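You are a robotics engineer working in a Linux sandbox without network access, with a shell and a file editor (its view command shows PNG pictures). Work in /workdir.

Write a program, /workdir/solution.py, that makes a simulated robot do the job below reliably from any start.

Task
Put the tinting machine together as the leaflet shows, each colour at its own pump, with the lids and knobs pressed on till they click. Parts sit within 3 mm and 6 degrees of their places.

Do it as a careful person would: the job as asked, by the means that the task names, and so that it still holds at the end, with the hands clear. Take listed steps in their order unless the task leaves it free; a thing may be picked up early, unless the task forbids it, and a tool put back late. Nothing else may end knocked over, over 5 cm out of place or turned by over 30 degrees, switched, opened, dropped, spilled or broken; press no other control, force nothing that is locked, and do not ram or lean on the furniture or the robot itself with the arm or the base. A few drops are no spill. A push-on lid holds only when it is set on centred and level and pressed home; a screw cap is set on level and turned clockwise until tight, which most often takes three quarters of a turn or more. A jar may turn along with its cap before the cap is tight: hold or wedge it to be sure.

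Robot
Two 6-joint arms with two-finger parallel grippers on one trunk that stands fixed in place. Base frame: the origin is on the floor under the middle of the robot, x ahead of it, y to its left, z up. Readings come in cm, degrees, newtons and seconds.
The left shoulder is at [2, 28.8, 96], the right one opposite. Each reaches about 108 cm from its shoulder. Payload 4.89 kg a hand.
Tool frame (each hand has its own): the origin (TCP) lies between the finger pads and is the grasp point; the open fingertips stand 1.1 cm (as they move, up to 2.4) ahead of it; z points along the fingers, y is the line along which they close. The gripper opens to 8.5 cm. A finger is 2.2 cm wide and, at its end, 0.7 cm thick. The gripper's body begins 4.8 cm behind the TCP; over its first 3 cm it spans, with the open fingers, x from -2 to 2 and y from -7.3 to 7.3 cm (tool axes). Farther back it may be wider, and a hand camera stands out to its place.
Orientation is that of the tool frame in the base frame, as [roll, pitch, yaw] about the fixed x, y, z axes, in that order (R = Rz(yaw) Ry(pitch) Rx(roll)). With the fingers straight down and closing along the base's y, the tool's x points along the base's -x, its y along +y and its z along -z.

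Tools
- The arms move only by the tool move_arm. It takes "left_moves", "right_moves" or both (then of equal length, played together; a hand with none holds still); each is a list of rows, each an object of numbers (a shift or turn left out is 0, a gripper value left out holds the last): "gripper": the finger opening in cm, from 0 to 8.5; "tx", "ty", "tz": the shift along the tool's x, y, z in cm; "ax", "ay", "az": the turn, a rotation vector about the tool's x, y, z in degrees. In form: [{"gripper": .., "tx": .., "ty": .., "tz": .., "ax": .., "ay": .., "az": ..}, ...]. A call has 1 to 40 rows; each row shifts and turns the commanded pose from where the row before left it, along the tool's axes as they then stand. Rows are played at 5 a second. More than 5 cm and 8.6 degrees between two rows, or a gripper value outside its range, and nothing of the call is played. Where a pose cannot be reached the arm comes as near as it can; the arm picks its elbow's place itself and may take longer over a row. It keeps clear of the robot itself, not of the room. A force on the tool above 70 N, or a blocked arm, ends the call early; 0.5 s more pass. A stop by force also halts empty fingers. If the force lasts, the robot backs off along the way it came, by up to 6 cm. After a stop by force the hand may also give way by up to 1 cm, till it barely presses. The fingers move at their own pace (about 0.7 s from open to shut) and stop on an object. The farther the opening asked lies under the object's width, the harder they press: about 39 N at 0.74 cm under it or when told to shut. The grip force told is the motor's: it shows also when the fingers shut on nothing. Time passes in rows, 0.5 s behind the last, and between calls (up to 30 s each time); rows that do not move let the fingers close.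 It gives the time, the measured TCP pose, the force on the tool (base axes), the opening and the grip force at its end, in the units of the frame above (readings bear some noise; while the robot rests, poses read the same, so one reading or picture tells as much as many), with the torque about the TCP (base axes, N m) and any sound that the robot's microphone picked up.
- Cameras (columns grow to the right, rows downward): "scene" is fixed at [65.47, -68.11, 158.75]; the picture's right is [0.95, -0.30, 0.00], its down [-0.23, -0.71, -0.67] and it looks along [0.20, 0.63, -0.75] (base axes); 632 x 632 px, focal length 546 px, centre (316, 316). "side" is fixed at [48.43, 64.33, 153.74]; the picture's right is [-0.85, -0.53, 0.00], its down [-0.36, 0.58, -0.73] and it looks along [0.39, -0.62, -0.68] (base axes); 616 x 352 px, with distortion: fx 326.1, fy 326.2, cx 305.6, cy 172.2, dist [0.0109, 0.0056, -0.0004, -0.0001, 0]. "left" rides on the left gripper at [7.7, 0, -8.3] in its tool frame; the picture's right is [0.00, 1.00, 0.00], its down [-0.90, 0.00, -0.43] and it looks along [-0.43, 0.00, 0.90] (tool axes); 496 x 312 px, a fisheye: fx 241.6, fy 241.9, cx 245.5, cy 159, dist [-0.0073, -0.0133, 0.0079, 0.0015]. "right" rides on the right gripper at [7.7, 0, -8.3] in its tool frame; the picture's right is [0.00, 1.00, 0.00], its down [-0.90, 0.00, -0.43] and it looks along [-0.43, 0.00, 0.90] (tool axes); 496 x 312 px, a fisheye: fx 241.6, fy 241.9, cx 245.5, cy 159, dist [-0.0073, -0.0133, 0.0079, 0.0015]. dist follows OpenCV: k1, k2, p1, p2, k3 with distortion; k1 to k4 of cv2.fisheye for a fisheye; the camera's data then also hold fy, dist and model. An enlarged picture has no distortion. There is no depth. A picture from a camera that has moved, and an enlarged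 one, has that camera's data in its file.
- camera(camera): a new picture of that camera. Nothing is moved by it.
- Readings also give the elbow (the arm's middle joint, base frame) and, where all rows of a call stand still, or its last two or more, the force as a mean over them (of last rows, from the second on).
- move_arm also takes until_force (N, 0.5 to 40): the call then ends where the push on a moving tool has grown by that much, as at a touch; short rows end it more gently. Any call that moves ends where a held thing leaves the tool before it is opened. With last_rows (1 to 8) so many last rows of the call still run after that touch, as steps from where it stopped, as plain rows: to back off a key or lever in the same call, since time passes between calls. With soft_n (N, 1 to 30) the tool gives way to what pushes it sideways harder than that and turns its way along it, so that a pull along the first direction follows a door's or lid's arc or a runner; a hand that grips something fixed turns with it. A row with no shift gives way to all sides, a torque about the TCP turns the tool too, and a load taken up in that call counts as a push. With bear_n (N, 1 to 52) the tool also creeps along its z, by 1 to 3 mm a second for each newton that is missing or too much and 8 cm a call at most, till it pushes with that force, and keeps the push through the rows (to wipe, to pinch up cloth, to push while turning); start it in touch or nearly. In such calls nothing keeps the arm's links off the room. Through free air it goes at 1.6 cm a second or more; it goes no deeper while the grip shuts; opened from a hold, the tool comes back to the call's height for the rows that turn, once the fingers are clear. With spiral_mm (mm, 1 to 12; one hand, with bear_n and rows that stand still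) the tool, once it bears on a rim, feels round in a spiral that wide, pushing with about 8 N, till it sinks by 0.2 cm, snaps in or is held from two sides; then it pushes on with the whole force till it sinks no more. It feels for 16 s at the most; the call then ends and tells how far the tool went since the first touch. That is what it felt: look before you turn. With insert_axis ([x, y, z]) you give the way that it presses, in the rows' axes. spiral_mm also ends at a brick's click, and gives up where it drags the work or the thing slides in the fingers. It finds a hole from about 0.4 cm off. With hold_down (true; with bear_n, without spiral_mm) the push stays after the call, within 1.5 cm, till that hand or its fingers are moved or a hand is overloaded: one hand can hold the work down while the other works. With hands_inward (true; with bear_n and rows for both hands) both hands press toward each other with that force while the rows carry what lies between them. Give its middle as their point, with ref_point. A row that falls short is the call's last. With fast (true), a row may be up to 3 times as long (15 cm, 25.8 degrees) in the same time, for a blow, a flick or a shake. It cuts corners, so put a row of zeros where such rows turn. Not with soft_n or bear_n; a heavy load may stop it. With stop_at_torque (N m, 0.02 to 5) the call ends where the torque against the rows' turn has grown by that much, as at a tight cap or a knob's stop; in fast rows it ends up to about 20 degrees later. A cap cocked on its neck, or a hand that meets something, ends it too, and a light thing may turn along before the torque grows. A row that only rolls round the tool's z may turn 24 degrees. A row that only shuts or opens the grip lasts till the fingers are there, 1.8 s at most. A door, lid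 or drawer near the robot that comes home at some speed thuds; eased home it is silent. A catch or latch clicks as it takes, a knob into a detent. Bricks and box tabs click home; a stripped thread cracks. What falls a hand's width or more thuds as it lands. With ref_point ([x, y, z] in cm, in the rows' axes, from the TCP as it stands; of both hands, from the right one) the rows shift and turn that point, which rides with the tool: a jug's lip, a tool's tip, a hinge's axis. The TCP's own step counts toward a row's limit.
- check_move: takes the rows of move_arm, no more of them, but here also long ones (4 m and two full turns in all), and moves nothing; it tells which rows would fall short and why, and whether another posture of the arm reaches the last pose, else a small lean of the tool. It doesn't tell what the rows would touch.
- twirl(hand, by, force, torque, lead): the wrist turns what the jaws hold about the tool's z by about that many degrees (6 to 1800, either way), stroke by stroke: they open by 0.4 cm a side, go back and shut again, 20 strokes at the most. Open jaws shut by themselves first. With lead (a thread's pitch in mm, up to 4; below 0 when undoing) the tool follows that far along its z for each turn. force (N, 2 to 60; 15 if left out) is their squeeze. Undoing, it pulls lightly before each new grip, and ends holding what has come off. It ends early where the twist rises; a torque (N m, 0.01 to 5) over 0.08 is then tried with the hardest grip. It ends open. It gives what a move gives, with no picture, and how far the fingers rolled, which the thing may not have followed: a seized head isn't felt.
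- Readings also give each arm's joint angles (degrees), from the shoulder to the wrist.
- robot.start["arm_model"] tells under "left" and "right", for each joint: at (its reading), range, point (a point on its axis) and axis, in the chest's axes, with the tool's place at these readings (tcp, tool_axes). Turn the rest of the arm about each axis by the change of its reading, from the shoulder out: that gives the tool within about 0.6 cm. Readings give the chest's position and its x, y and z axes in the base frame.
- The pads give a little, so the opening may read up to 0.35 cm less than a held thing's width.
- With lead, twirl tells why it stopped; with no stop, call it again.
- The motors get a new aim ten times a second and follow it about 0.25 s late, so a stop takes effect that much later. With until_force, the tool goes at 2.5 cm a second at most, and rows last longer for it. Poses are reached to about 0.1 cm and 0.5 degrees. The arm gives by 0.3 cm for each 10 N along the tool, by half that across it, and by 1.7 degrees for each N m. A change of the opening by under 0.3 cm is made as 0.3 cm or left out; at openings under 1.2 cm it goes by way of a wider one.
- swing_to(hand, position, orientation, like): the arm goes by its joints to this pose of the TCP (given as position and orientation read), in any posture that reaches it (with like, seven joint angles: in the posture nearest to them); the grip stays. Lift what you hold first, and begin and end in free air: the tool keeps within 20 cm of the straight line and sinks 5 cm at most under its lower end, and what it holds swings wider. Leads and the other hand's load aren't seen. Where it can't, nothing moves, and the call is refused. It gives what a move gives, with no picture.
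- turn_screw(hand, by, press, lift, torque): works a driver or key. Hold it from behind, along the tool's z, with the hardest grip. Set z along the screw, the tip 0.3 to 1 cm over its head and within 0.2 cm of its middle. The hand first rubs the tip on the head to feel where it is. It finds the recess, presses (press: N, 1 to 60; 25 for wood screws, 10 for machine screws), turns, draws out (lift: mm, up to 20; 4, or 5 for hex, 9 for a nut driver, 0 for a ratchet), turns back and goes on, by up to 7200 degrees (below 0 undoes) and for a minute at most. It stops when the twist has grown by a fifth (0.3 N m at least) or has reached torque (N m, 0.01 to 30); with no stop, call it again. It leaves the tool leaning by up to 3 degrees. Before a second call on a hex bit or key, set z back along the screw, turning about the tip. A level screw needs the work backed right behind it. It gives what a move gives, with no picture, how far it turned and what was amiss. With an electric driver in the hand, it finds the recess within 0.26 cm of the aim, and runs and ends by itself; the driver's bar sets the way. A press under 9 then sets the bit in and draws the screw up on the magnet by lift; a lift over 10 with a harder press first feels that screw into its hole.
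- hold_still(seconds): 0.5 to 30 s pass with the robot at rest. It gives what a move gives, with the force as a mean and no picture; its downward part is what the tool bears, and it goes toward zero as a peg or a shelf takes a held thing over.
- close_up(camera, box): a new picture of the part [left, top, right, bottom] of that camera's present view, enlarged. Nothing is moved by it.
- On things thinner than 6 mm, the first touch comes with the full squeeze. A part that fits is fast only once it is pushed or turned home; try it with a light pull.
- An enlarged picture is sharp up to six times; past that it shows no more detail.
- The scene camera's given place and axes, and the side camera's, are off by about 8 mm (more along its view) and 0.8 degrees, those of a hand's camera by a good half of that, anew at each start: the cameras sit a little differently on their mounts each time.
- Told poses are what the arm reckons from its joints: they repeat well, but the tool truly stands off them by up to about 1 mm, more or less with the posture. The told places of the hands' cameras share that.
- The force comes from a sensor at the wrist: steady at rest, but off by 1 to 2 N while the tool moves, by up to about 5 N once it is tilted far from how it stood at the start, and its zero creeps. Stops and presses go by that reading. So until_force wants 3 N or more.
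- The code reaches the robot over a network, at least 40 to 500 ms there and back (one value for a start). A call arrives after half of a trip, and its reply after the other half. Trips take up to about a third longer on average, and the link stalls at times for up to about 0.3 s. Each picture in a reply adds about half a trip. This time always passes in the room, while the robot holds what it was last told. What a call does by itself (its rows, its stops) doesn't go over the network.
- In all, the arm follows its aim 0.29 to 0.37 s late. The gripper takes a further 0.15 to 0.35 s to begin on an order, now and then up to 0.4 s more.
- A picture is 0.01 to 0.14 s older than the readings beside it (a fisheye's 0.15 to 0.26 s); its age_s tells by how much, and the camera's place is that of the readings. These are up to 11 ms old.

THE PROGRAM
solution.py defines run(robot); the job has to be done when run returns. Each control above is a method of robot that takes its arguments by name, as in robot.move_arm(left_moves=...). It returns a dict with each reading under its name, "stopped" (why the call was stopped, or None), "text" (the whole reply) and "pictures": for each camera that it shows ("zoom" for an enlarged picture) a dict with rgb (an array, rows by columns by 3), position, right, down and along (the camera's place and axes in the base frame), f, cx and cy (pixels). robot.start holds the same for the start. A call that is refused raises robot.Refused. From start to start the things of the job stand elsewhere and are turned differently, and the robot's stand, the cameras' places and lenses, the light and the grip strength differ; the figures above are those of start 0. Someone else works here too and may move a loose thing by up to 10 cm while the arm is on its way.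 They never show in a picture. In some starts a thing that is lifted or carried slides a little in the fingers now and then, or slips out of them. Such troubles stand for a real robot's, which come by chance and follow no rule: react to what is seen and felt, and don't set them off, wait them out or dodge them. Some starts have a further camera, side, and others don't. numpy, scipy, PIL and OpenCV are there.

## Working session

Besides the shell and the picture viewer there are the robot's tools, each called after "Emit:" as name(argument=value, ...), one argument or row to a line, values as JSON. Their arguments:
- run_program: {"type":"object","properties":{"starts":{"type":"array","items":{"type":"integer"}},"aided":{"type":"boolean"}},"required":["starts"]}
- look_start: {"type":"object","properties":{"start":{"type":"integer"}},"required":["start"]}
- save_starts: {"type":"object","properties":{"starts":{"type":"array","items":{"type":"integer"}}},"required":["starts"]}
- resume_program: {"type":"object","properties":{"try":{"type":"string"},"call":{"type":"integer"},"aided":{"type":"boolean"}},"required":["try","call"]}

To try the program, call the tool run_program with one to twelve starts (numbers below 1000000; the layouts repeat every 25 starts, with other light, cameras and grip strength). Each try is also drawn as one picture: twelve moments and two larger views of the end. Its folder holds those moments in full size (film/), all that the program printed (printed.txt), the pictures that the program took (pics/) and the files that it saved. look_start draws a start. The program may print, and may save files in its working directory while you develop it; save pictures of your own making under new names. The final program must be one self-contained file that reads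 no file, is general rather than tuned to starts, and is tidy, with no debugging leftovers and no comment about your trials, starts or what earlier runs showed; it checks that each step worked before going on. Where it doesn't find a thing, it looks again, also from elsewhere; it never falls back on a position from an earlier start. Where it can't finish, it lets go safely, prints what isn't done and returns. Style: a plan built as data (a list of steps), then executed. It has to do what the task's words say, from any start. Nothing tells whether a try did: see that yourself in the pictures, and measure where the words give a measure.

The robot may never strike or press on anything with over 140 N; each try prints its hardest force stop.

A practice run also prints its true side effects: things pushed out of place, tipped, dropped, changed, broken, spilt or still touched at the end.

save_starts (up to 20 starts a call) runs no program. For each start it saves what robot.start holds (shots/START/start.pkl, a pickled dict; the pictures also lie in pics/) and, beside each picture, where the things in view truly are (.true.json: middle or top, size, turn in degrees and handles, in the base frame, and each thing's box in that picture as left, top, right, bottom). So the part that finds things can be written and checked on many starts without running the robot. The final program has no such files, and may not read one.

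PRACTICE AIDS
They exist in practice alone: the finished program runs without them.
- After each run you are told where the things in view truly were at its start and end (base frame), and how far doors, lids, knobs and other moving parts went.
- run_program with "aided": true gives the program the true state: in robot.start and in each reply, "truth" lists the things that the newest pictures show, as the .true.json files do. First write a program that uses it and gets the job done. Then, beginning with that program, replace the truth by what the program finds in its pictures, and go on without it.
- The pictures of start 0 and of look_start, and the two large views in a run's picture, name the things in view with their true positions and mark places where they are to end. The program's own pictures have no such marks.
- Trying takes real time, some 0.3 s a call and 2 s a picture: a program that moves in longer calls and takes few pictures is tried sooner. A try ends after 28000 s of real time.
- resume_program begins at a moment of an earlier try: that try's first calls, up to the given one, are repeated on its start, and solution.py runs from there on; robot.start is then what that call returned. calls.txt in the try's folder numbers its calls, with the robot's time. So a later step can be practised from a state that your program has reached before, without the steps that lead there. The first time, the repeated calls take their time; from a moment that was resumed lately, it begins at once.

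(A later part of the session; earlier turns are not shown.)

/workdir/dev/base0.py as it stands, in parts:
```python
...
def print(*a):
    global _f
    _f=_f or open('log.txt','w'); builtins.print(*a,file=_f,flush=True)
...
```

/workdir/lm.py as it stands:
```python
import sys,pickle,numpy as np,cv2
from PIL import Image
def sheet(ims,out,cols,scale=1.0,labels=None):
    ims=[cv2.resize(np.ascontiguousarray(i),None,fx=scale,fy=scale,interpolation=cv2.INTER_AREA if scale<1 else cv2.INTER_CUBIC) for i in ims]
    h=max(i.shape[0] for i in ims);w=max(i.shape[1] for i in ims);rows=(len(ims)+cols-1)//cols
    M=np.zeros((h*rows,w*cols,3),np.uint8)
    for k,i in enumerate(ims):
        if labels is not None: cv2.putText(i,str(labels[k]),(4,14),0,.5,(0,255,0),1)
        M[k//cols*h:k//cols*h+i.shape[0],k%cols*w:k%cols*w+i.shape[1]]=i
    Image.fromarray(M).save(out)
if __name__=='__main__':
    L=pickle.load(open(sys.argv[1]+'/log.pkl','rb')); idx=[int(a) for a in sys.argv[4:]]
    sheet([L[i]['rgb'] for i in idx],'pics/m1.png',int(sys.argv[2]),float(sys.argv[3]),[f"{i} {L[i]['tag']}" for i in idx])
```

View /workdir/pics/m1.png

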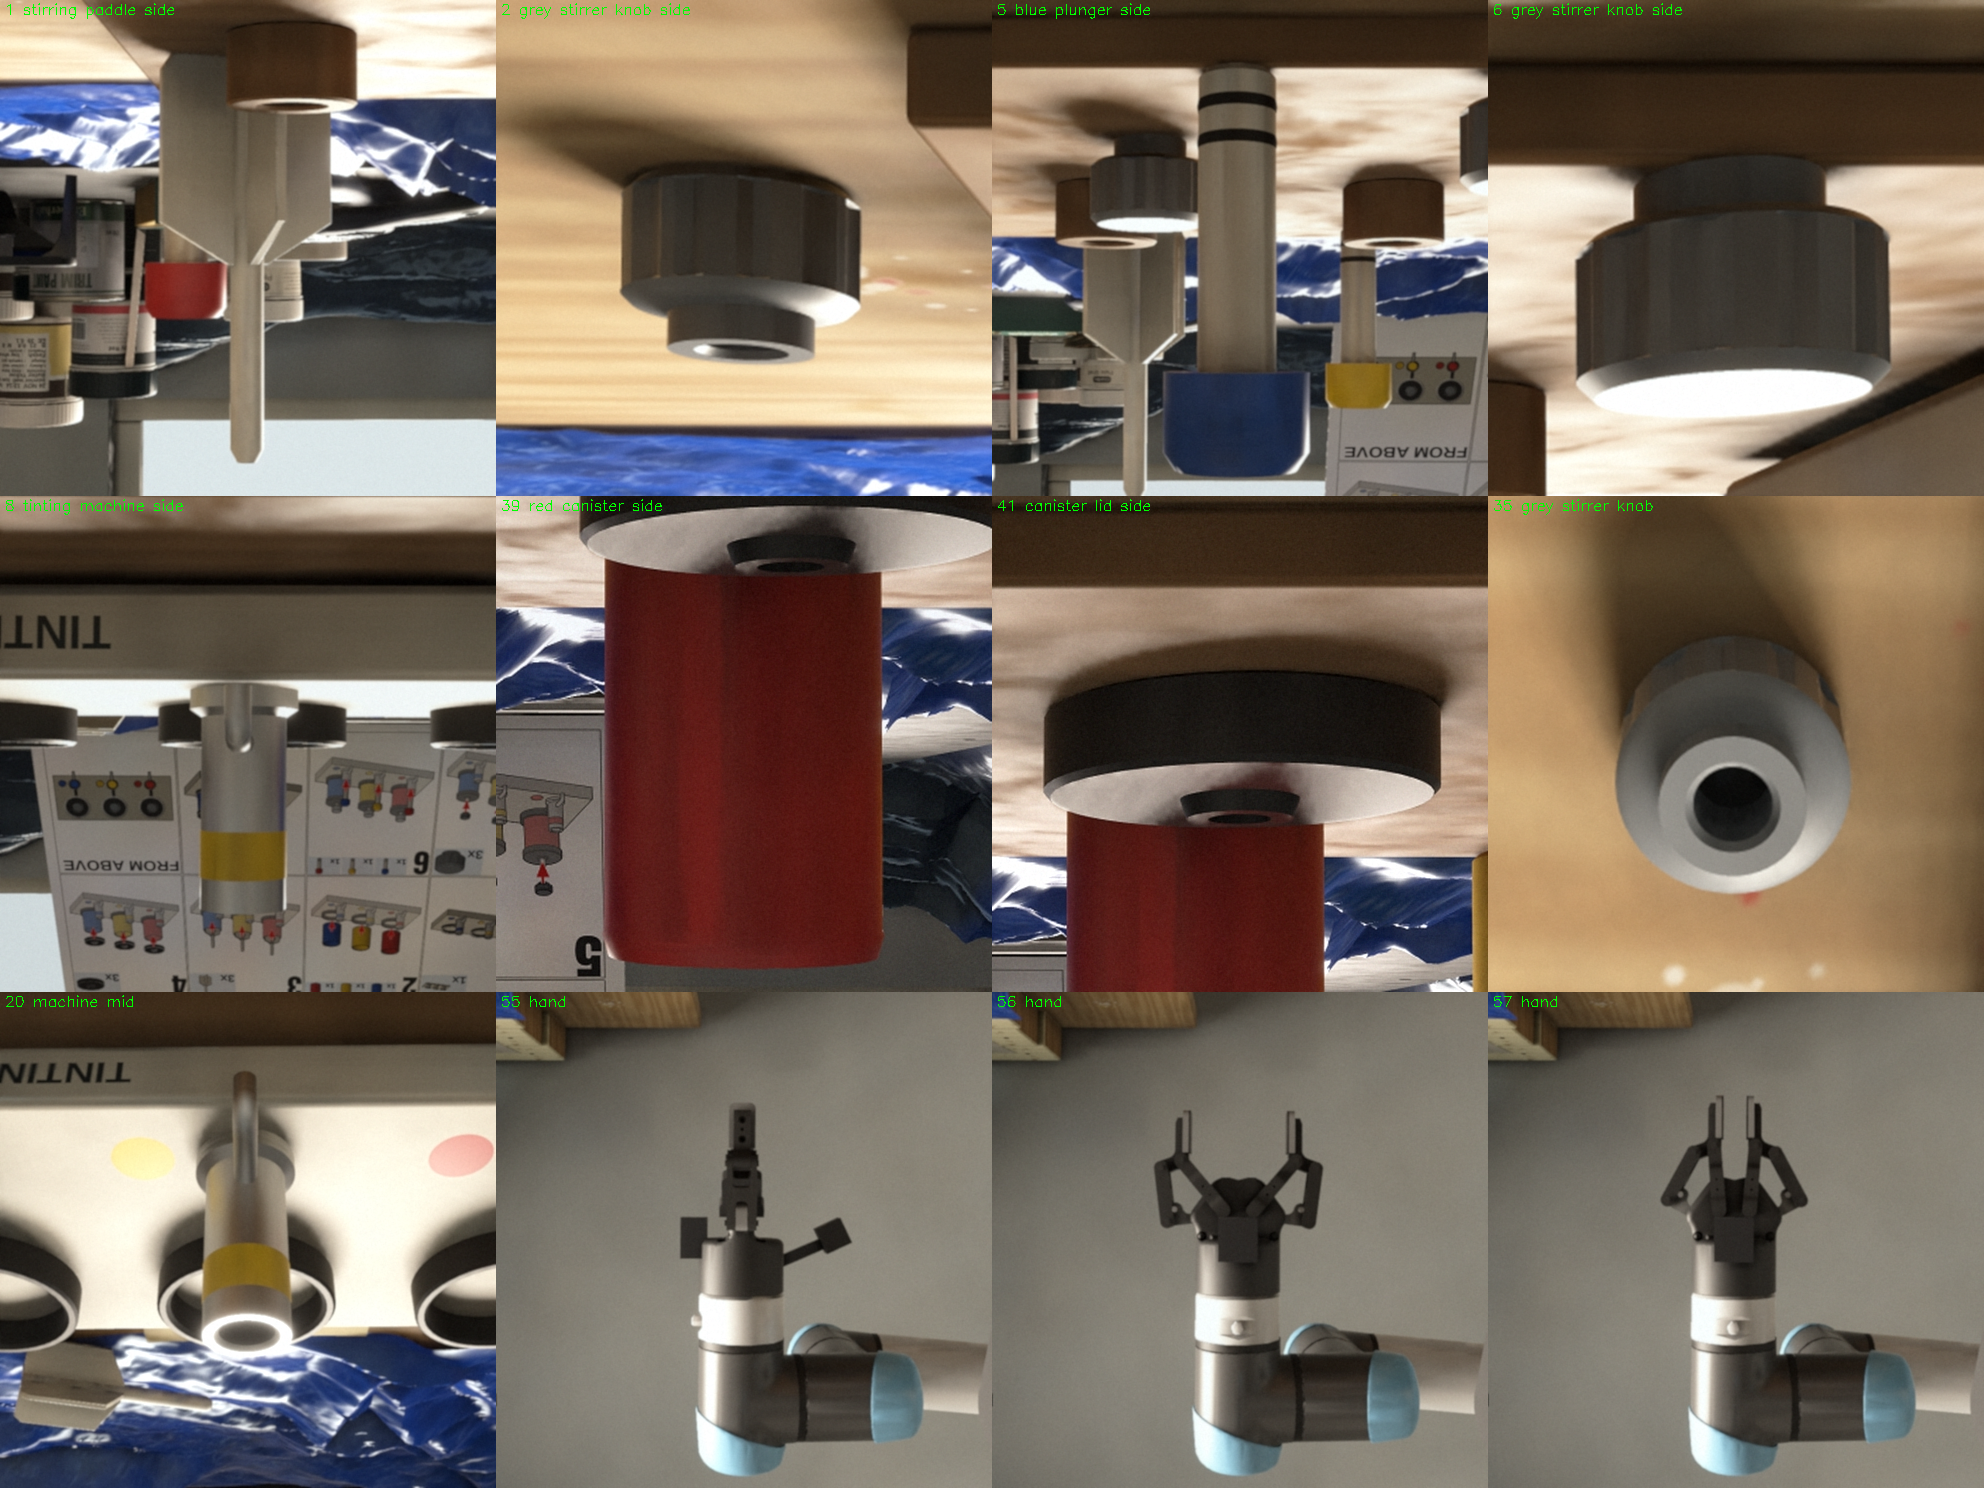

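```bash
cd /workdir; cat > dev/p1_math.py <<'E'
"""Assembles the tinting machine: canisters, paddles, lids, knobs, plungers.

Lengths are in cm, angles in degrees, forces in N. A pose is a 4 x 4 matrix in the base frame.
Every part's own frame has its origin in the middle of its foot and z along its axis.
"""
import itertools
from dataclasses import dataclass, field

import cv2
import numpy as np
from scipy import ndimage
from scipy.spatial.transform import Rotation

UP = np.array([0.0, 0.0, 1.0])
SIDES = ("left", "right")
COLOURS = ("red", "yellow", "blue")


class Trouble(Exception):
    """A step did not work out as planned."""


# ------------------------------------------------------------------ geometry

def unit(v):
    v = np.asarray(v, float)
    return v / np.maximum(np.linalg.norm(v, axis=-1, keepdims=True), 1e-9)


def turn(vector):
    """Rotation matrix of a rotation vector in degrees."""
    return Rotation.from_rotvec(vector, degrees=True).as_matrix()


def turn_vector(matrix):
    return Rotation.from_matrix(matrix).as_rotvec(degrees=True)


def angle_between(a, b):
    return np.degrees(np.arccos(np.clip(np.sum(unit(a) * unit(b), -1), -1, 1)))


def heading(degrees):
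    a = np.radians(degrees)
    return np.stack([np.cos(a), np.sin(a), np.zeros_like(a)], -1)


def frame(position=(0, 0, 0), axes=np.eye(3)):
    shape = np.broadcast_shapes(np.shape(position)[:-1], np.shape(axes)[:-2])
    pose = np.zeros(shape + (4, 4))
    pose[..., :3, :3], pose[..., :3, 3], pose[..., 3, 3] = axes, position, 1
    return pose


def axes_from(z, x):
    """Right-handed axes with the given z, and x as near to the given one as can be."""
    z, x = np.broadcast_arrays(unit(z), x)
    y = unit(np.cross(z, x))
    return np.stack([np.cross(y, z), y, z], -1)


def inverse(pose):
    return np.linalg.inv(pose)


def apply(pose, points):
    return np.asarray(points, float) @ np.swapaxes(pose[..., :3, :3], -1, -2) + (
        pose[..., None, :3, 3] if pose.ndim > 2 else pose[:3, 3])


def shifted(pose, shift):
    moved = pose.copy()
    moved[..., :3, 3] += shift
    return moved


def gap(a, b):
    """Distance and angle between two poses."""
    return np.linalg.norm(a[:3, 3] - b[:3, 3]), np.linalg.norm(turn_vector(a[:3, :3].T @ b[:3, :3]))


def straight(a, b, count):
    """Poses on the straight way from a (left out) to b."""
    t = np.linspace(0, 1, count + 1)[1:, None]
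    spin = turn_vector(a[:3, :3].T @ b[:3, :3])
    return frame(a[:3, 3] + t * (b[:3, 3] - a[:3, 3]), a[:3, :3] @ turn(t * spin))


def leaning(azimuth, lean):
    """Tool axes that point down, leaned toward the azimuth; the camera is on the side behind."""
    azimuth, lean = np.broadcast_arrays(np.asarray(azimuth, float), np.radians(lean))
    ahead, lean = heading(azimuth), lean[..., None]
    return axes_from(ahead * np.sin(lean) - UP * np.cos(lean), -ahead * np.cos(lean) - UP * np.sin(lean))

E
cat > dev/p4_arm.py <<'E'

# ------------------------------------------------------------------ arms

class Chain:
    """Closed-form kinematics of one arm, with lengths from the robot's own model."""

    def __init__(self, start, side):
        model, used = start["arm_model"][side], [0, 1, 3, 4, 5, 6]
        point, axis = np.array(model["point"])[used], np.array(model["axis"])[used]
        self.limits = np.array(model["range"])[used] + [7, -7]
        self.limits[2, 0] += 9
        self.limits[4] = 25, 155
        self.base = point[0] + start["chest position"]
        self.mirror = np.array([1.0, np.sign(axis[0, 2]), 1.0])
        self.upper, self.fore = (np.linalg.norm(np.cross(point[k + 1] - point[k], axis[1])) for k in (1, 2))
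        self.offsets = np.abs((point[1:5] - point[0]) @ axis[1])
        self.wrist = abs((point[5] - point[4]) @ axis[4])
        self.tool = np.linalg.norm(np.cross(np.array(model["tcp"]) - point[4], axis[4]))

    def _links(self, q):
        q = np.radians(np.moveaxis(q, -1, 0))[..., None]
        out = heading(np.degrees(q[0, ..., 0]))
        across = np.cross(UP, out)

        def way(a):
            return out * np.sin(a) + UP * np.cos(a)

        pitch = q[1] + q[2] - q[3] + np.pi / 2
        elbow = self.upper * way(q[1])
        wrist = elbow + self.fore * way(q[1] + q[2])
        z = np.cos(q[4]) * across + np.sin(q[4]) * way(pitch + np.pi / 2)
        x = -way(pitch) * np.cos(q[5]) - np.cross(z, way(pitch)) * np.sin(q[5])
        return across, elbow, wrist, way(pitch), x, z

    def pose(self, q):
        across, _, wrist, link, x, z = self._links(q)
        tcp = wrist + self.offsets[3] * across + self.wrist * link + self.tool * z
        return frame(self.base + tcp * self.mirror, axes_from(z * self.mirror, x * self.mirror))

    def balls(self, q):
        """Centres and radii of balls that fill the forearm and the wrist."""
        across, elbow, wrist, link, _, z = self._links(q)
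        second = wrist + self.offsets[3] * across
        third = second + self.wrist * link
        centres = [elbow + t * (wrist - elbow) for t in np.linspace(0.1, 1, 9)]
        centres += [wrist + t * across for t in (-2, 3, 8)] + [second + t * link for t in (-2, 1.5, 5)]
        centres += [third + t * z for t in (-2.5, 1, 4.5, 8, 11.5)]
        return self.base + np.stack(centres, -2) * self.mirror, np.array([5.0] * 15 + [4.4] * 5)

    def joints(self, pose):
        """Joint angles for poses, and whether they lie well inside the arm's ranges."""
        x, z = pose[..., :3, 0] * self.mirror, pose[..., :3, 2] * self.mirror
        centre = (pose[..., :3, 3] - self.base) * self.mirror - self.tool * z
        span = np.maximum(np.hypot(centre[..., 0], centre[..., 1]), self.offsets[3])
        q0 = np.arctan2(centre[..., 1], centre[..., 0]) - np.arcsin(self.offsets[3] / span)
        out = heading(np.degrees(q0))
        q4 = np.arccos(np.clip(np.sum(z * np.cross(UP, out), -1), -1, 1))
        pitch = np.arctan2(np.sum(z * out, -1), z[..., 2]) % (2 * np.pi) - np.pi / 2
        link = out * np.sin(pitch)[..., None] + UP * np.cos(pitch)[..., None]
        wrist = centre - self.wrist * link
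        r, h = np.sum(wrist * out, -1), wrist[..., 2]
        bend = (r * r + h * h - self.upper ** 2 - self.fore ** 2) / (2 * self.upper * self.fore)
        q2 = np.arccos(np.clip(bend, -1, 1))
        q1 = np.arctan2(r, h) - np.arctan2(self.fore * np.sin(q2), self.upper + self.fore * np.cos(q2))
        q5 = np.arctan2(-np.sum(x * np.cross(z, link), -1), -np.sum(x * link, -1))
        q = np.degrees(np.stack([q0, q1, q2, q1 + q2 + np.pi / 2 - pitch, q4, q5], -1))
        return q, np.all((q > self.limits[:, 0]) & (q < self.limits[:, 1]), -1)

    def sweep(self, a, b):
        """Poses from a (left out) to b with the joints turning evenly, one row apart."""
        qa, qb = self.joints(a)[0], self.joints(b)[0]
        for count in itertools.count(1):
            poses = self.pose(np.linspace(qa, qb, count + 1))
            steps = inverse(poses[:-1]) @ poses[1:]
            if (np.linalg.norm(steps[:, :3, 3], axis=1).max() < 4.5 and np.abs(qb - qa).max() < 12 * count
                    and np.linalg.norm(turn_vector(steps[:, :3, :3]), axis=1).max() < 8):
                poses[-1] = b
                return poses[1:]

E
cat > dev/t_ik.py <<'E'
exec(open('dev/p1_math.py').read()); exec(open('dev/p4_arm.py').read())
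import pickle
np.set_printoptions(precision=2,suppress=True,linewidth=200)
L=pickle.load(open('runs/005_start19/log.pkl','rb')); st=pickle.load(open('shots/19/start.pkl','rb'))
for h in SIDES:
    c=Chain(st,h); print(c.base,c.upper,c.fore,c.offsets,c.wrist,c.tool,c.limits.tolist())
    for l in [l for l in L if l['cam']==h][::6]:
        r=l['read']; T=frame(r[h+'_position'],Rotation.from_euler('xyz',r[h+'_orientation'],degrees=True).as_matrix())
        q,ok=c.joints(T); qq=np.array(r[h+'_joint angles'])[[0,1,3,4,5,6]]
        C=frame(l['position'],np.stack([l['right'],l['down'],l['along']],1)); Mt=inverse(T)@C
        print(q,ok,q-qq,np.round(gap(c.pose(qq),T),2),np.round(gap(c.pose(q),T),3),Mt[:3,3],np.round(turn_vector(Mt[:3,:3]),2))
E
python3 dev/t_ik.py
```

```text
[ 6. 42. 96.] 42.50124908533602 39.204058616919575 [13.8  0.7  0.7 13.4] 10.001869000000003 24.20946637171656 [[-163.0, 163.0], [-88.0, 105.0], [18.0, 157.0], [-59.0, 266.0], [25.0, 155.0], [-168.0, 168.0]]
[ -8.35  36.63 133.21 231.39  82.66  -4.02] True [-0.05 -0.07  0.01 -0.11  0.06 -0.02] [0.08 0.12] [0. 0.] [ 7.58 -0.06 -8.19] [-20.01 -20.07  88.35]
[  3.71  40.81  61.26 112.15  90.62   3.46] True [ 0.01  0.01 -0.04 -0.05  0.02  0.06] [0.02 0.05] [0. 0.] [ 7.56 -0.04 -8.35] [-19.98 -20.02  88.41]
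[ -6.98  29.9   84.42 124.24  88.71  -6.78] True [ 0.02 -0.    0.02  0.04  0.01  0.02] [0.02 0.02] [0. 0.] [ 7.57 -0.05 -8.36] [-19.97 -19.97  88.41]
[  6. -42.  96.] 42.49702980212398 39.19718605895527 [13.8  0.7  0.7 13.4] 10.004316999999997 24.205694015838215 [[-163.0, 163.0], [-88.0, 105.0], [18.0, 157.0], [-59.0, 266.0], [25.0, 155.0], [-168.0, 168.0]]
[-17.33  36.33 134.55 231.4   74.45  -8.24] True [-0.03 -0.07  0.05  0.   -0.05 -0.04] [0.05 0.05] [0. 0.] [ 7.63  0.04 -8.34] [-19.99 -20.05  88.33]
[  0.79  37.84 130.38 230.62  90.5    0.37] True [-0.01 -0.06 -0.02  0.02  0.1   0.07] [0.1  0.16] [0. 0.] [ 7.65  0.02 -8.32] [-20.01 -19.98  88.35]
[ 12.47  31.81  77.31 118.97  92.22  12.57] True [-0.03  0.01 -0.09 -0.03  0.02  0.07] [0.1  0.13] [0. 0.] [ 7.7   0.01 -8.38] [-20.01 -20.04  88.35]
[ 13.9   40.35  64.51 103.73  95.08 -76.35] True [ 0.    0.05  0.01 -0.07 -0.02 -0.05] [0.1  0.15] [0. 0.] [ 7.63  0.02 -8.38] [-19.92 -20.01  88.42]
[ -6.62  37.38  66.66 112.31  84.   -36.28] True [-0.02 -0.02 -0.04  0.01  0.    0.02] [0.07 0.08] [0. 0.] [ 7.66  0.06 -8.38] [-19.97 -20.02  88.34]
[ -5.06  15.85 101.77 125.9   84.19 -34.25] True [ 0.04 -0.05 -0.03 -0.    0.09 -0.05] [0.07 0.15] [0. 0.] [ 7.66  0.03 -8.35] [-20.   -20.02  88.42]
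[-21.76  24.59  94.33 125.11  82.13 -51.05] True [ 0.04 -0.01 -0.07 -0.09  0.03 -0.05] [0.06 0.09] [0. 0.] [ 7.65  0.05 -8.39] [-19.95 -20.06  88.4 ]
```

```bash
cd /workdir; cat > dev/t2.py <<'E'
exec(open('dev/p1_math.py').read())
import pickle
np.set_printoptions(precision=2,suppress=True,linewidth=200)
L=pickle.load(open('runs/005_start19/log.pkl','rb')); st=pickle.load(open('shots/19/start.pkl','rb'))
L=[dict(st['pictures'][h],cam=h,read=st) for h in SIDES]+L
for h in SIDES:
    last=None
    for i,l in enumerate(L):
        if l['cam']!=h: continue
        r=l['read']; T=frame(r[h+'_position'],Rotation.from_euler('xyz',r[h+'_orientation'],degrees=True).as_matrix())
        C=frame(l['position'],np.stack([l['right'],l['down'],l['along']],1)); Mt=inverse(T)@C
        if h=='left' or i<20: print(h,i,T[:3,3],Mt[:3,3],np.round(turn_vector(Mt[:3,:3]),2))
E
python3 dev/t2.py
```

```text
left 0 [ 54.5   12.99 115.04] [ 7.58 -0.06 -8.36] [-20.   -20.05  88.38]
left 39 [65.93 34.13 88.87] [ 7.58 -0.06 -8.19] [-20.01 -20.07  88.35]
left 40 [65.93 34.13 88.87] [ 7.58 -0.06 -8.19] [-20.01 -20.07  88.35]
left 41 [66.01 21.98 88.86] [ 7.58 -0.06 -8.22] [-19.97 -20.01  88.37]
left 42 [66.01 21.98 88.86] [ 7.58 -0.06 -8.22] [-19.97 -20.01  88.38]
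left 43 [66.01 21.98 88.86] [ 7.59 -0.06 -8.21] [-19.97 -20.01  88.37]
left 44 [66.01 21.98 88.86] [ 7.58 -0.06 -8.22] [-19.97 -20.01  88.37]
left 45 [85.18 23.7  97.89] [ 7.56 -0.04 -8.35] [-19.98 -20.02  88.41]
left 46 [80.   27.16 96.85] [ 7.55  0.02 -8.38] [-20.09 -20.01  88.36]
left 47 [92.54 33.96 97.79] [ 7.54 -0.03 -8.37] [-19.94 -20.    88.41]
left 48 [87.33 37.31 96.8 ] [ 7.55  0.04 -8.37] [-19.96 -20.08  88.38]
left 49 [87.88 15.83 97.82] [ 7.56 -0.05 -8.37] [-19.97 -20.    88.38]
left 50 [82.71 19.28 96.88] [ 7.54 -0.   -8.35] [-19.97 -20.01  88.41]
left 51 [78.1  36.78 94.58] [ 7.57 -0.05 -8.36] [-19.97 -19.97  88.41]
left 52 [72.89 40.29 93.59] [ 7.54  0.   -8.36] [-20.02 -19.98  88.36]
left 53 [77.48 23.88 94.75] [ 7.56 -0.08 -8.33] [-20.02 -19.99  88.34]
left 54 [72.38 27.36 93.7 ] [ 7.56 -0.   -8.33] [-20.01 -20.04  88.4 ]
left 55 [77.53 15.12 94.83] [ 7.57 -0.08 -8.34] [-19.96 -20.1   88.41]
left 56 [72.36 18.57 93.63] [ 7.54  0.03 -8.38] [-19.98 -20.09  88.42]
right 1 [ 58.56 -47.93 113.04] [ 7.69  0.03 -8.38] [-19.94 -20.    88.38]
right 2 [ 65.97 -39.88  88.77] [ 7.63  0.04 -8.34] [-19.99 -20.05  88.33]
right 3 [ 65.97 -39.88  88.77] [ 7.63  0.04 -8.34] [-19.99 -20.05  88.33]
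right 4 [ 65.97 -39.88  88.77] [ 7.63  0.04 -8.34] [-19.99 -20.05  88.33]
right 5 [ 65.97 -27.98  88.84] [ 7.65  0.02 -8.32] [-20.01 -19.98  88.35]
right 6 [ 65.97 -27.98  88.84] [ 7.65  0.02 -8.32] [-20.01 -19.98  88.35]
right 7 [ 65.97 -27.98  88.84] [ 7.65  0.02 -8.32] [-20.01 -19.98  88.35]
right 8 [ 65.97 -27.98  88.84] [ 7.65  0.02 -8.32] [-20.01 -19.98  88.35]
right 9 [ 65.97 -27.98  88.84] [ 7.65  0.02 -8.32] [-20.01 -19.98  88.35]
right 10 [65.92 -3.06 88.87] [ 7.66  0.04 -8.34] [-19.98 -20.08  88.36]
right 11 [73.69 -4.01 99.63] [ 7.68  0.04 -8.37] [-20.02 -20.04  88.37]
right 12 [73.69 -4.01 99.63] [ 7.68  0.04 -8.37] [-20.02 -20.03  88.37]
right 13 [ 75.01 -13.98  97.16] [ 7.7   0.01 -8.38] [-20.01 -20.04  88.35]
right 14 [ 75.01 -13.98  97.16] [ 7.7   0.01 -8.38] [-20.01 -20.04  88.35]
right 15 [ 73.84 -15.34  97.69] [ 7.64  0.01 -8.35] [-19.95 -19.99  88.35]
right 16 [ 73.84 -15.34  97.69] [ 7.64  0.01 -8.35] [-19.95 -19.99  88.35]
right 17 [73.87  1.52 99.  ] [ 7.68  0.03 -8.4 ] [-20.04 -19.96  88.37]
right 18 [73.87  1.52 99.  ] [ 7.68  0.03 -8.4 ] [-20.03 -19.95  88.36]
right 19 [ 76.03 -13.07  94.03] [ 7.64  0.02 -8.38] [-19.92 -20.01  88.42]
```

```bash
cd /workdir; cat > dev/survey0.py <<'E'
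import pickle,time
MOUNT=frame([7.7,0,-8.3],np.array([[0,1,0],[-.9023,0,-.4311],[-.4311,0,.9023]]).T)
class H:
    def __init__(s,robot,side):
        s.robot,s.side,s.chain=robot,side,Chain(robot.start,side); s.note(robot.start); s.log=[]
    def note(s,r):
        s.r=r; s.pose=frame(r[s.side+'_position'],Rotation.from_euler('xyz',r[s.side+'_orientation'],degrees=True).as_matrix())
    def go(s,T):
        P=np.concatenate([s.pose[None],s.chain.sweep(s.pose,T)]); st=inverse(P[:-1])@P[1:]
        rows=[dict(zip(('tx','ty','tz','ax','ay','az'),map(float,np.r_[t[:3,3],turn_vector(t[:3,:3])]))) for t in st]
        rows+=[{}]*2
        for i in range(0,len(rows),40): s.note(s.robot.move_arm(**{s.side+'_moves':rows[i:i+40]}))
        return gap(s.pose,T)
    def zoom(s,p,half):
        q=apply(inverse(s.pose@MOUNT),p); r=np.hypot(q[0],q[1]); uv=np.array([245.5,159])+241.6*np.arctan2(r,q[2])*q[:2]/r; w=241.6*np.radians(half)
        box=[int(max(0,uv[0]-w)),int(max(0,uv[1]-w*.6)),int(min(496,uv[0]+w)),int(min(312,uv[1]+w*.6))]
        pic=s.robot.close_up(camera=s.side,box=box)['pictures']['zoom']
        return dict(pic,cam=s.side,tool=s.pose.copy(),box=box,width=s.r[s.side+'_gripper_width'])
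    def look(s,cam,target,half,yaws=(0,)):
        for back in np.arange(0,20,2.):
          for yaw in yaws:
            for lean in (0,8,16,24):
                R=leaning(yaw,lean); c=np.array(cam,float)-[back,0,0]; T=frame(c-R@MOUNT[:3,3],R)
                if s.chain.joints(T)[1]:
                    e=s.go(T); v=s.zoom(target,half); v['err']=e; return v
def run(robot):
    t0=time.time(); L=[]
    hs={k:H(robot,k) for k in SIDES}; l,r=hs['left'],hs['right']
    T=robot.start['truth']; M=np.array([t for t in T if 'machine' in t['name']][0]['centre']); M[2]=82
    l.go(frame([45,50,115],leaning(0,0)))
    L.append(dict(r.look([62,0,122],[77,0,82],36),tag='wide'))
    def station(h,dy,dx): L.append(dict(h.look([M[0]+dx,M[1]+dy,116],M+[5,dy,0],31),tag='survey'))
    def close(h):
        sg=1 if h is r else -1
        for d,yaw in (([-4,-10*sg,24],50*sg),([-13,0,20],0),([-5,8*sg,22],-40*sg)):
            L.append(dict(h.look(M+d,M,32,(yaw,)),tag='machine'))
    close(r)
    for dy,dx in ((2,6),(-10,-7),(-22,7),(-34,-7),(-46,7)): station(r,dy,dx)
    r.go(frame([45,-50,115],leaning(0,0)))
    for dy,dx in ((44,7),(34,-7),(24,7),(12,-7)): station(l,dy,dx)
    close(l)
    pickle.dump(L,open('log.pkl','wb'))
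E
cat dev/p1_math.py dev/p4_arm.py dev/survey0.py > solution.py
```

```text
(no output)
```

Emit:
run_program(
  starts=[0,4],
  aided=true,
)

```text
start 0: the program ran to its end; ended at 60 s after 34 calls; force stops 0; side effects: none; picture: runs/006_start0/film.png
truly, at the start (base frame, cm): tinting machine middle [81.6, -3.0, 85.0], turned -90.0 degrees; red canister middle [86.6, 21.0, 84.7], turned -73.0 degrees; stirring paddle middle [97.9, -17.7, 82.1], turned -90.0 degrees; red plunger middle [90.7, -41.1, 84.2], turned -120.0 degrees; yellow canister middle [87.1, 33.2, 84.7], turned -90.0 degrees; stirring paddle middle [94.8, -12.0, 81.9], turned 163.0 degrees; yellow plunger middle [82.9, -42.2, 84.2], turned -156.0 degrees; blue canister middle [92.8, 12.1, 84.8], turned -85.0 degrees; stirring paddle middle [97.9, -33.7, 82.9], turned -92.0 degrees; blue plunger middle [71.5, -14.8, 84.2], turned -161.0 degrees; canister lid middle [76.5, 38.6, 81.3], turned -144.0 degrees; grey stirrer knob middle [70.7, -22.6, 81.8], turned -84.0 degrees; canister lid middle [73.2, 25.6, 81.6], turned -162.0 degrees; grey stirrer knob middle [76.3, -30.3, 81.8], turned -25.0 degrees; canister lid middle [76.8, 15.8, 81.6], turned -90.0 degrees; grey stirrer knob middle [72.4, -35.4, 81.8], turned 45.0 degrees
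truly, at the end (base frame, cm): tinting machine middle [81.6, -3.0, 85.0], turned -90.0 degrees; red canister middle [86.6, 21.0, 84.7], turned -73.0 degrees; stirring paddle middle [97.9, -17.7, 82.1], turned -90.0 degrees; red plunger middle [90.7, -41.1, 84.2], turned -120.0 degrees; yellow canister middle [87.1, 33.2, 84.7], turned -90.0 degrees; stirring paddle middle [94.8, -12.0, 81.9], turned 163.0 degrees; yellow plunger middle [82.9, -42.2, 84.2], turned -156.0 degrees; blue canister middle [92.8, 12.1, 84.8], turned -85.0 degrees; stirring paddle middle [97.9, -33.7, 82.9], turned -92.0 degrees; blue plunger middle [71.5, -14.8, 84.2], turned -161.0 degrees; canister lid middle [76.5, 38.6, 81.3], turned -144.0 degrees; grey stirrer knob middle [70.7, -22.6, 81.8], turned -84.0 degrees; canister lid middle [73.2, 25.6, 81.6], turned -162.0 degrees; grey stirrer knob middle [76.3, -30.3, 81.8], turned -25.0 degrees; canister lid middle [76.8, 15.8, 81.6], turned -90.0 degrees; grey stirrer knob middle [72.4, -35.4, 81.8], turned 45.0 degrees

start 4: the program ran to its end; ended at 53 s after 34 calls; force stops 0; side effects: none; picture: runs/006_start4/film.png
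truly, at the start (base frame, cm): tinting machine middle [66.5, -7.8, 85.0], turned -89.0 degrees; red canister middle [76.6, 22.0, 84.7], turned 100.0 degrees; stirring paddle middle [77.0, -28.9, 85.7], turned 26.0 degrees; red plunger middle [55.7, -12.2, 84.2], turned 118.0 degrees; yellow canister middle [76.9, 29.8, 84.7], turned 6.0 degrees; stirring paddle middle [66.2, -30.3, 85.7], turned 27.0 degrees; yellow plunger middle [57.6, -49.5, 83.3], turned -150.0 degrees; blue canister middle [72.9, 11.2, 84.7], turned -15.0 degrees; stirring paddle middle [77.7, -43.5, 85.7], turned -8.0 degrees; blue plunger middle [81.0, -8.3, 81.3], turned -97.0 degrees; canister lid middle [62.2, 33.4, 81.4], turned 168.0 degrees; grey stirrer knob middle [60.0, -31.3, 81.8], turned 1.0 degrees; canister lid middle [63.8, 19.8, 81.6], turned 167.0 degrees; grey stirrer knob middle [60.5, -39.0, 81.8], turned 67.0 degrees; canister lid middle [61.3, 11.0, 81.6], turned -89.0 degrees; grey stirrer knob middle [64.8, -49.6, 80.9], turned 64.0 degrees
truly, at the end (base frame, cm): tinting machine middle [66.5, -7.8, 85.0], turned -89.0 degrees; red canister middle [76.6, 22.0, 84.7], turned 100.0 degrees; stirring paddle middle [77.0, -28.9, 85.7], turned 26.0 degrees; red plunger middle [55.7, -12.2, 84.2], turned 118.0 degrees; yellow canister middle [76.9, 29.8, 84.7], turned 6.0 degrees; stirring paddle middle [66.2, -30.3, 85.7], turned 27.0 degrees; yellow plunger middle [57.6, -49.5, 83.3], turned -150.0 degrees; blue canister middle [72.9, 11.2, 84.7], turned -15.0 degrees; stirring paddle middle [77.7, -43.5, 85.7], turned -8.0 degrees; blue plunger middle [81.0, -8.3, 81.3], turned -97.0 degrees; canister lid middle [62.2, 33.4, 81.4], turned 168.0 degrees; grey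 stirrer knob middle [60.0, -31.3, 81.8], turned 1.0 degrees; canister lid middle [63.8, 19.8, 81.6], turned 167.0 degrees; grey stirrer knob middle [60.5, -39.0, 81.8], turned 67.0 degrees; canister lid middle [61.3, 11.0, 81.6], turned -89.0 degrees; grey stirrer knob middle [64.8, -49.6, 80.9], turned 64.0 degrees
```

```bash
cd /workdir; d=$(ls -d runs/* | tail -1); python3 -c "
import pickle,numpy as np
L=pickle.load(open('$d/log.pkl','rb'))
for l in L: print(l['tag'],l['position'],l['f'],np.round(l['err'],2))"; python3 lm.py $d 4 0.8 0 1 2 3 4 5 6 7 8 9 10 11 12 13 14 15
```

```text
wide [ 6.2190e+01 -1.0000e-02  1.2173e+02] 306.8 [0.03 0.  ]
machine [ 62.56 -17.64 105.79] 361.6 [0.04 0.35]
machine [ 53.75  -7.88 101.83] 359.6 [0.05 0.22]
machine [6.1730e+01 7.0000e-02 1.0382e+02] 360.0 [0.03 0.46]
survey [ 72.61  -5.79 115.73] 335.5 [0.06 0.37]
survey [ 59.67 -17.81 115.76] 380.0 [0.06 0.22]
survey [ 73.75 -29.72 115.76] 337.2 [0.09 0.3 ]
survey [ 59.79 -41.82 115.84] 378.8 [0.06 0.3 ]
survey [ 73.63 -53.8  115.82] 337.2 [0.05 0.22]
survey [ 73.46  36.18 116.13] 337.2 [0.1  0.17]
survey [ 59.51  26.03 116.01] 378.1 [0.08 0.41]
survey [ 73.38  16.02 115.98] 337.2 [0.12 0.14]
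survey [ 59.41   4.19 116.11] 380.0 [0.1  0.14]
machine [ 62.39   2.1  106.  ] 361.4 [0.09 0.14]
machine [ 53.44  -7.96 102.12] 359.6 [0.04 0.36]
machine [ 61.49 -15.88 104.08] 361.2 [0.06 0.37]
```

View /workdir/pics/m1.png

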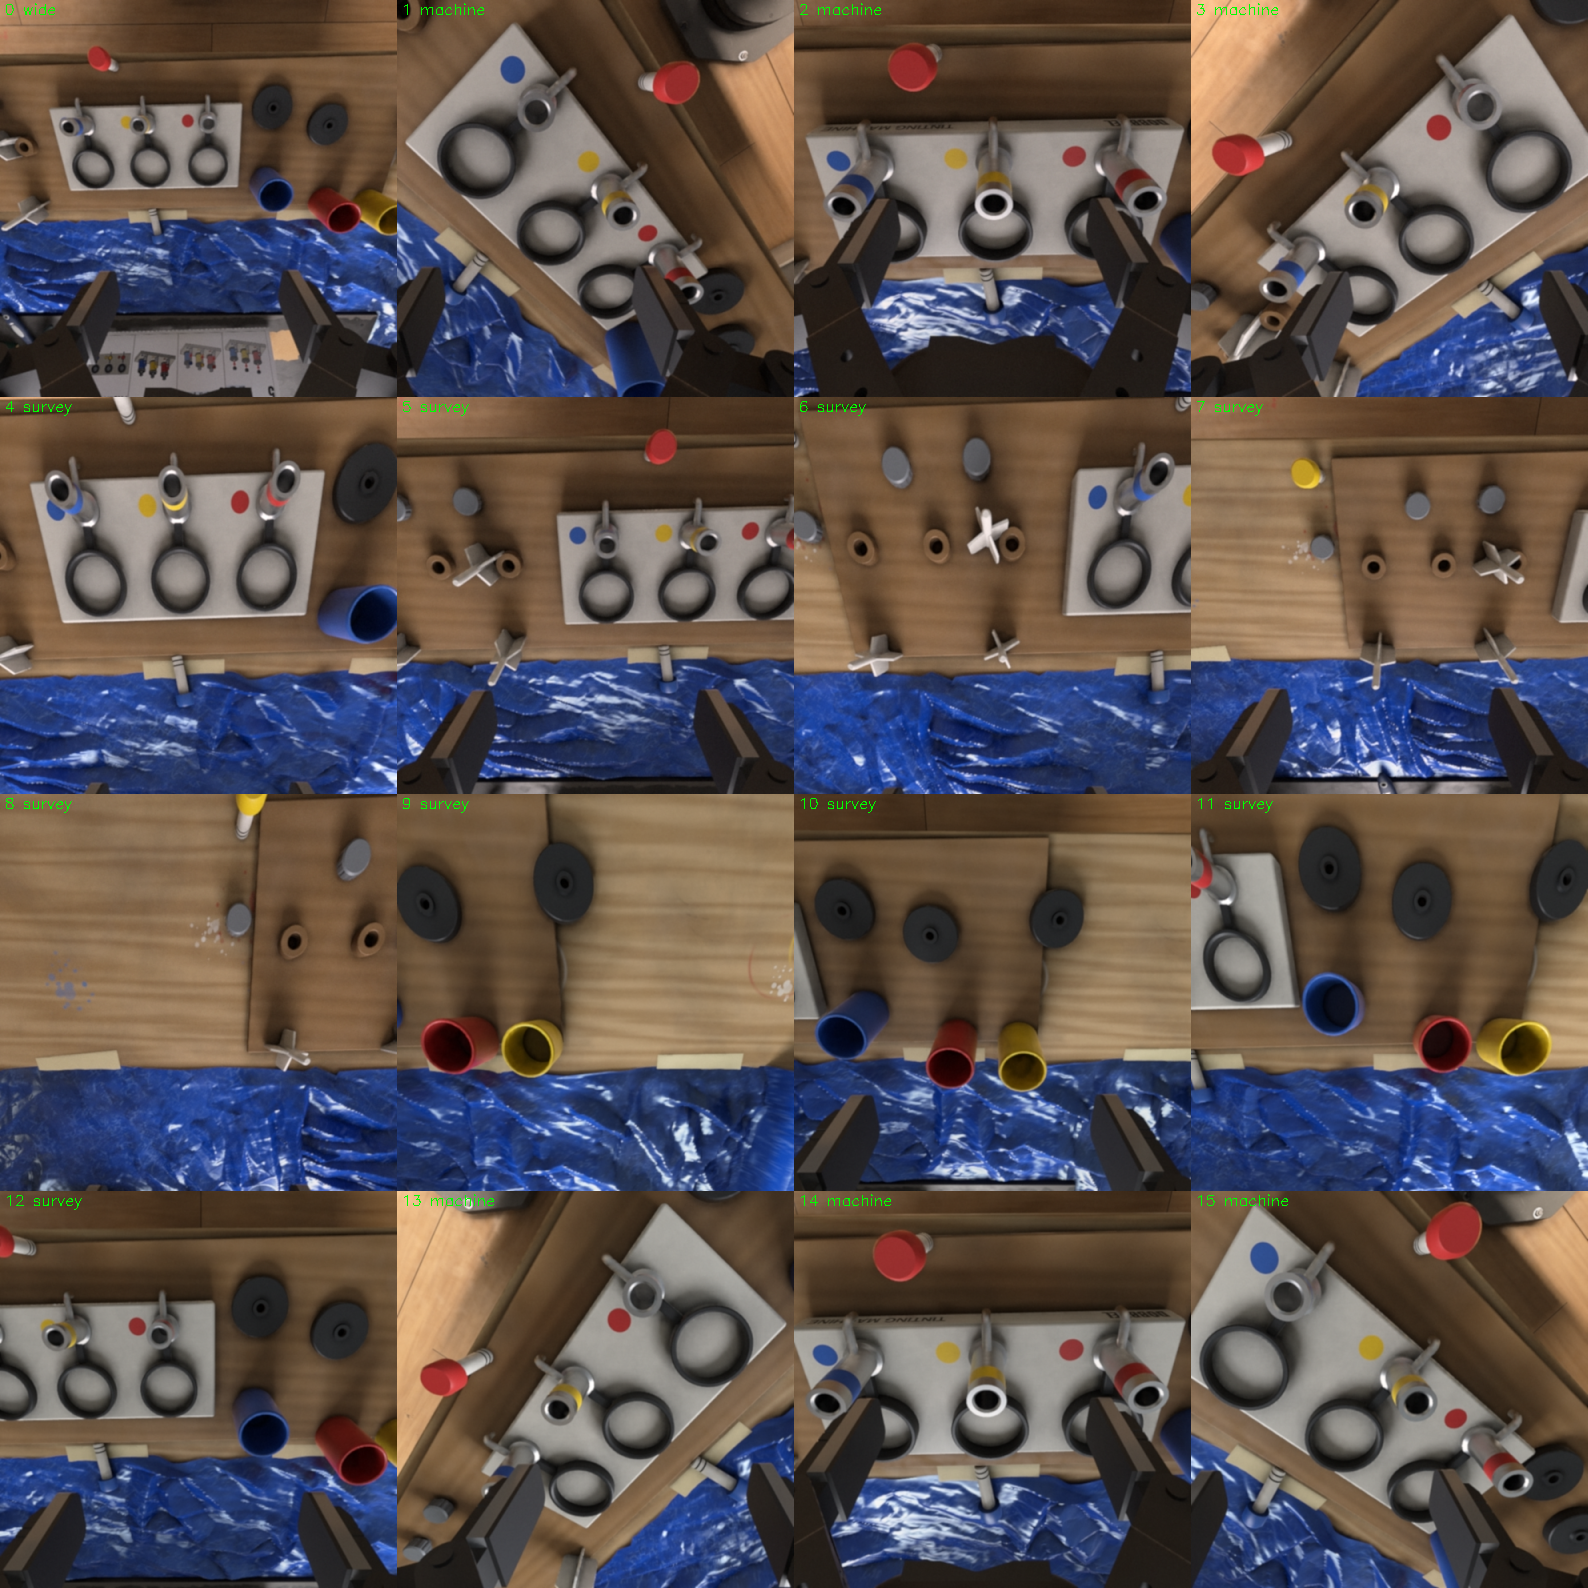

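```bash
cd /workdir; sed -i 's/((2,6),(-10,-7),(-22,7),(-34,-7),(-46,7))/((2,3),(-10,-6),(-21,3),(-32,-6),(-43,3),(-52,-6))/; s/((44,7),(34,-7),(24,7),(12,-7))/((45,-6),(35,3),(24,-6),(13,3))/; s/M+\[5,dy,0\],31/M+[2,dy,0],32/; s/(\[-13,0,20\],0)/([-7,0,24],0)/' dev/survey0.py; cat dev/p1_math.py dev/p4_arm.py dev/survey0.py > solution.py
```

```text
(no output)
```

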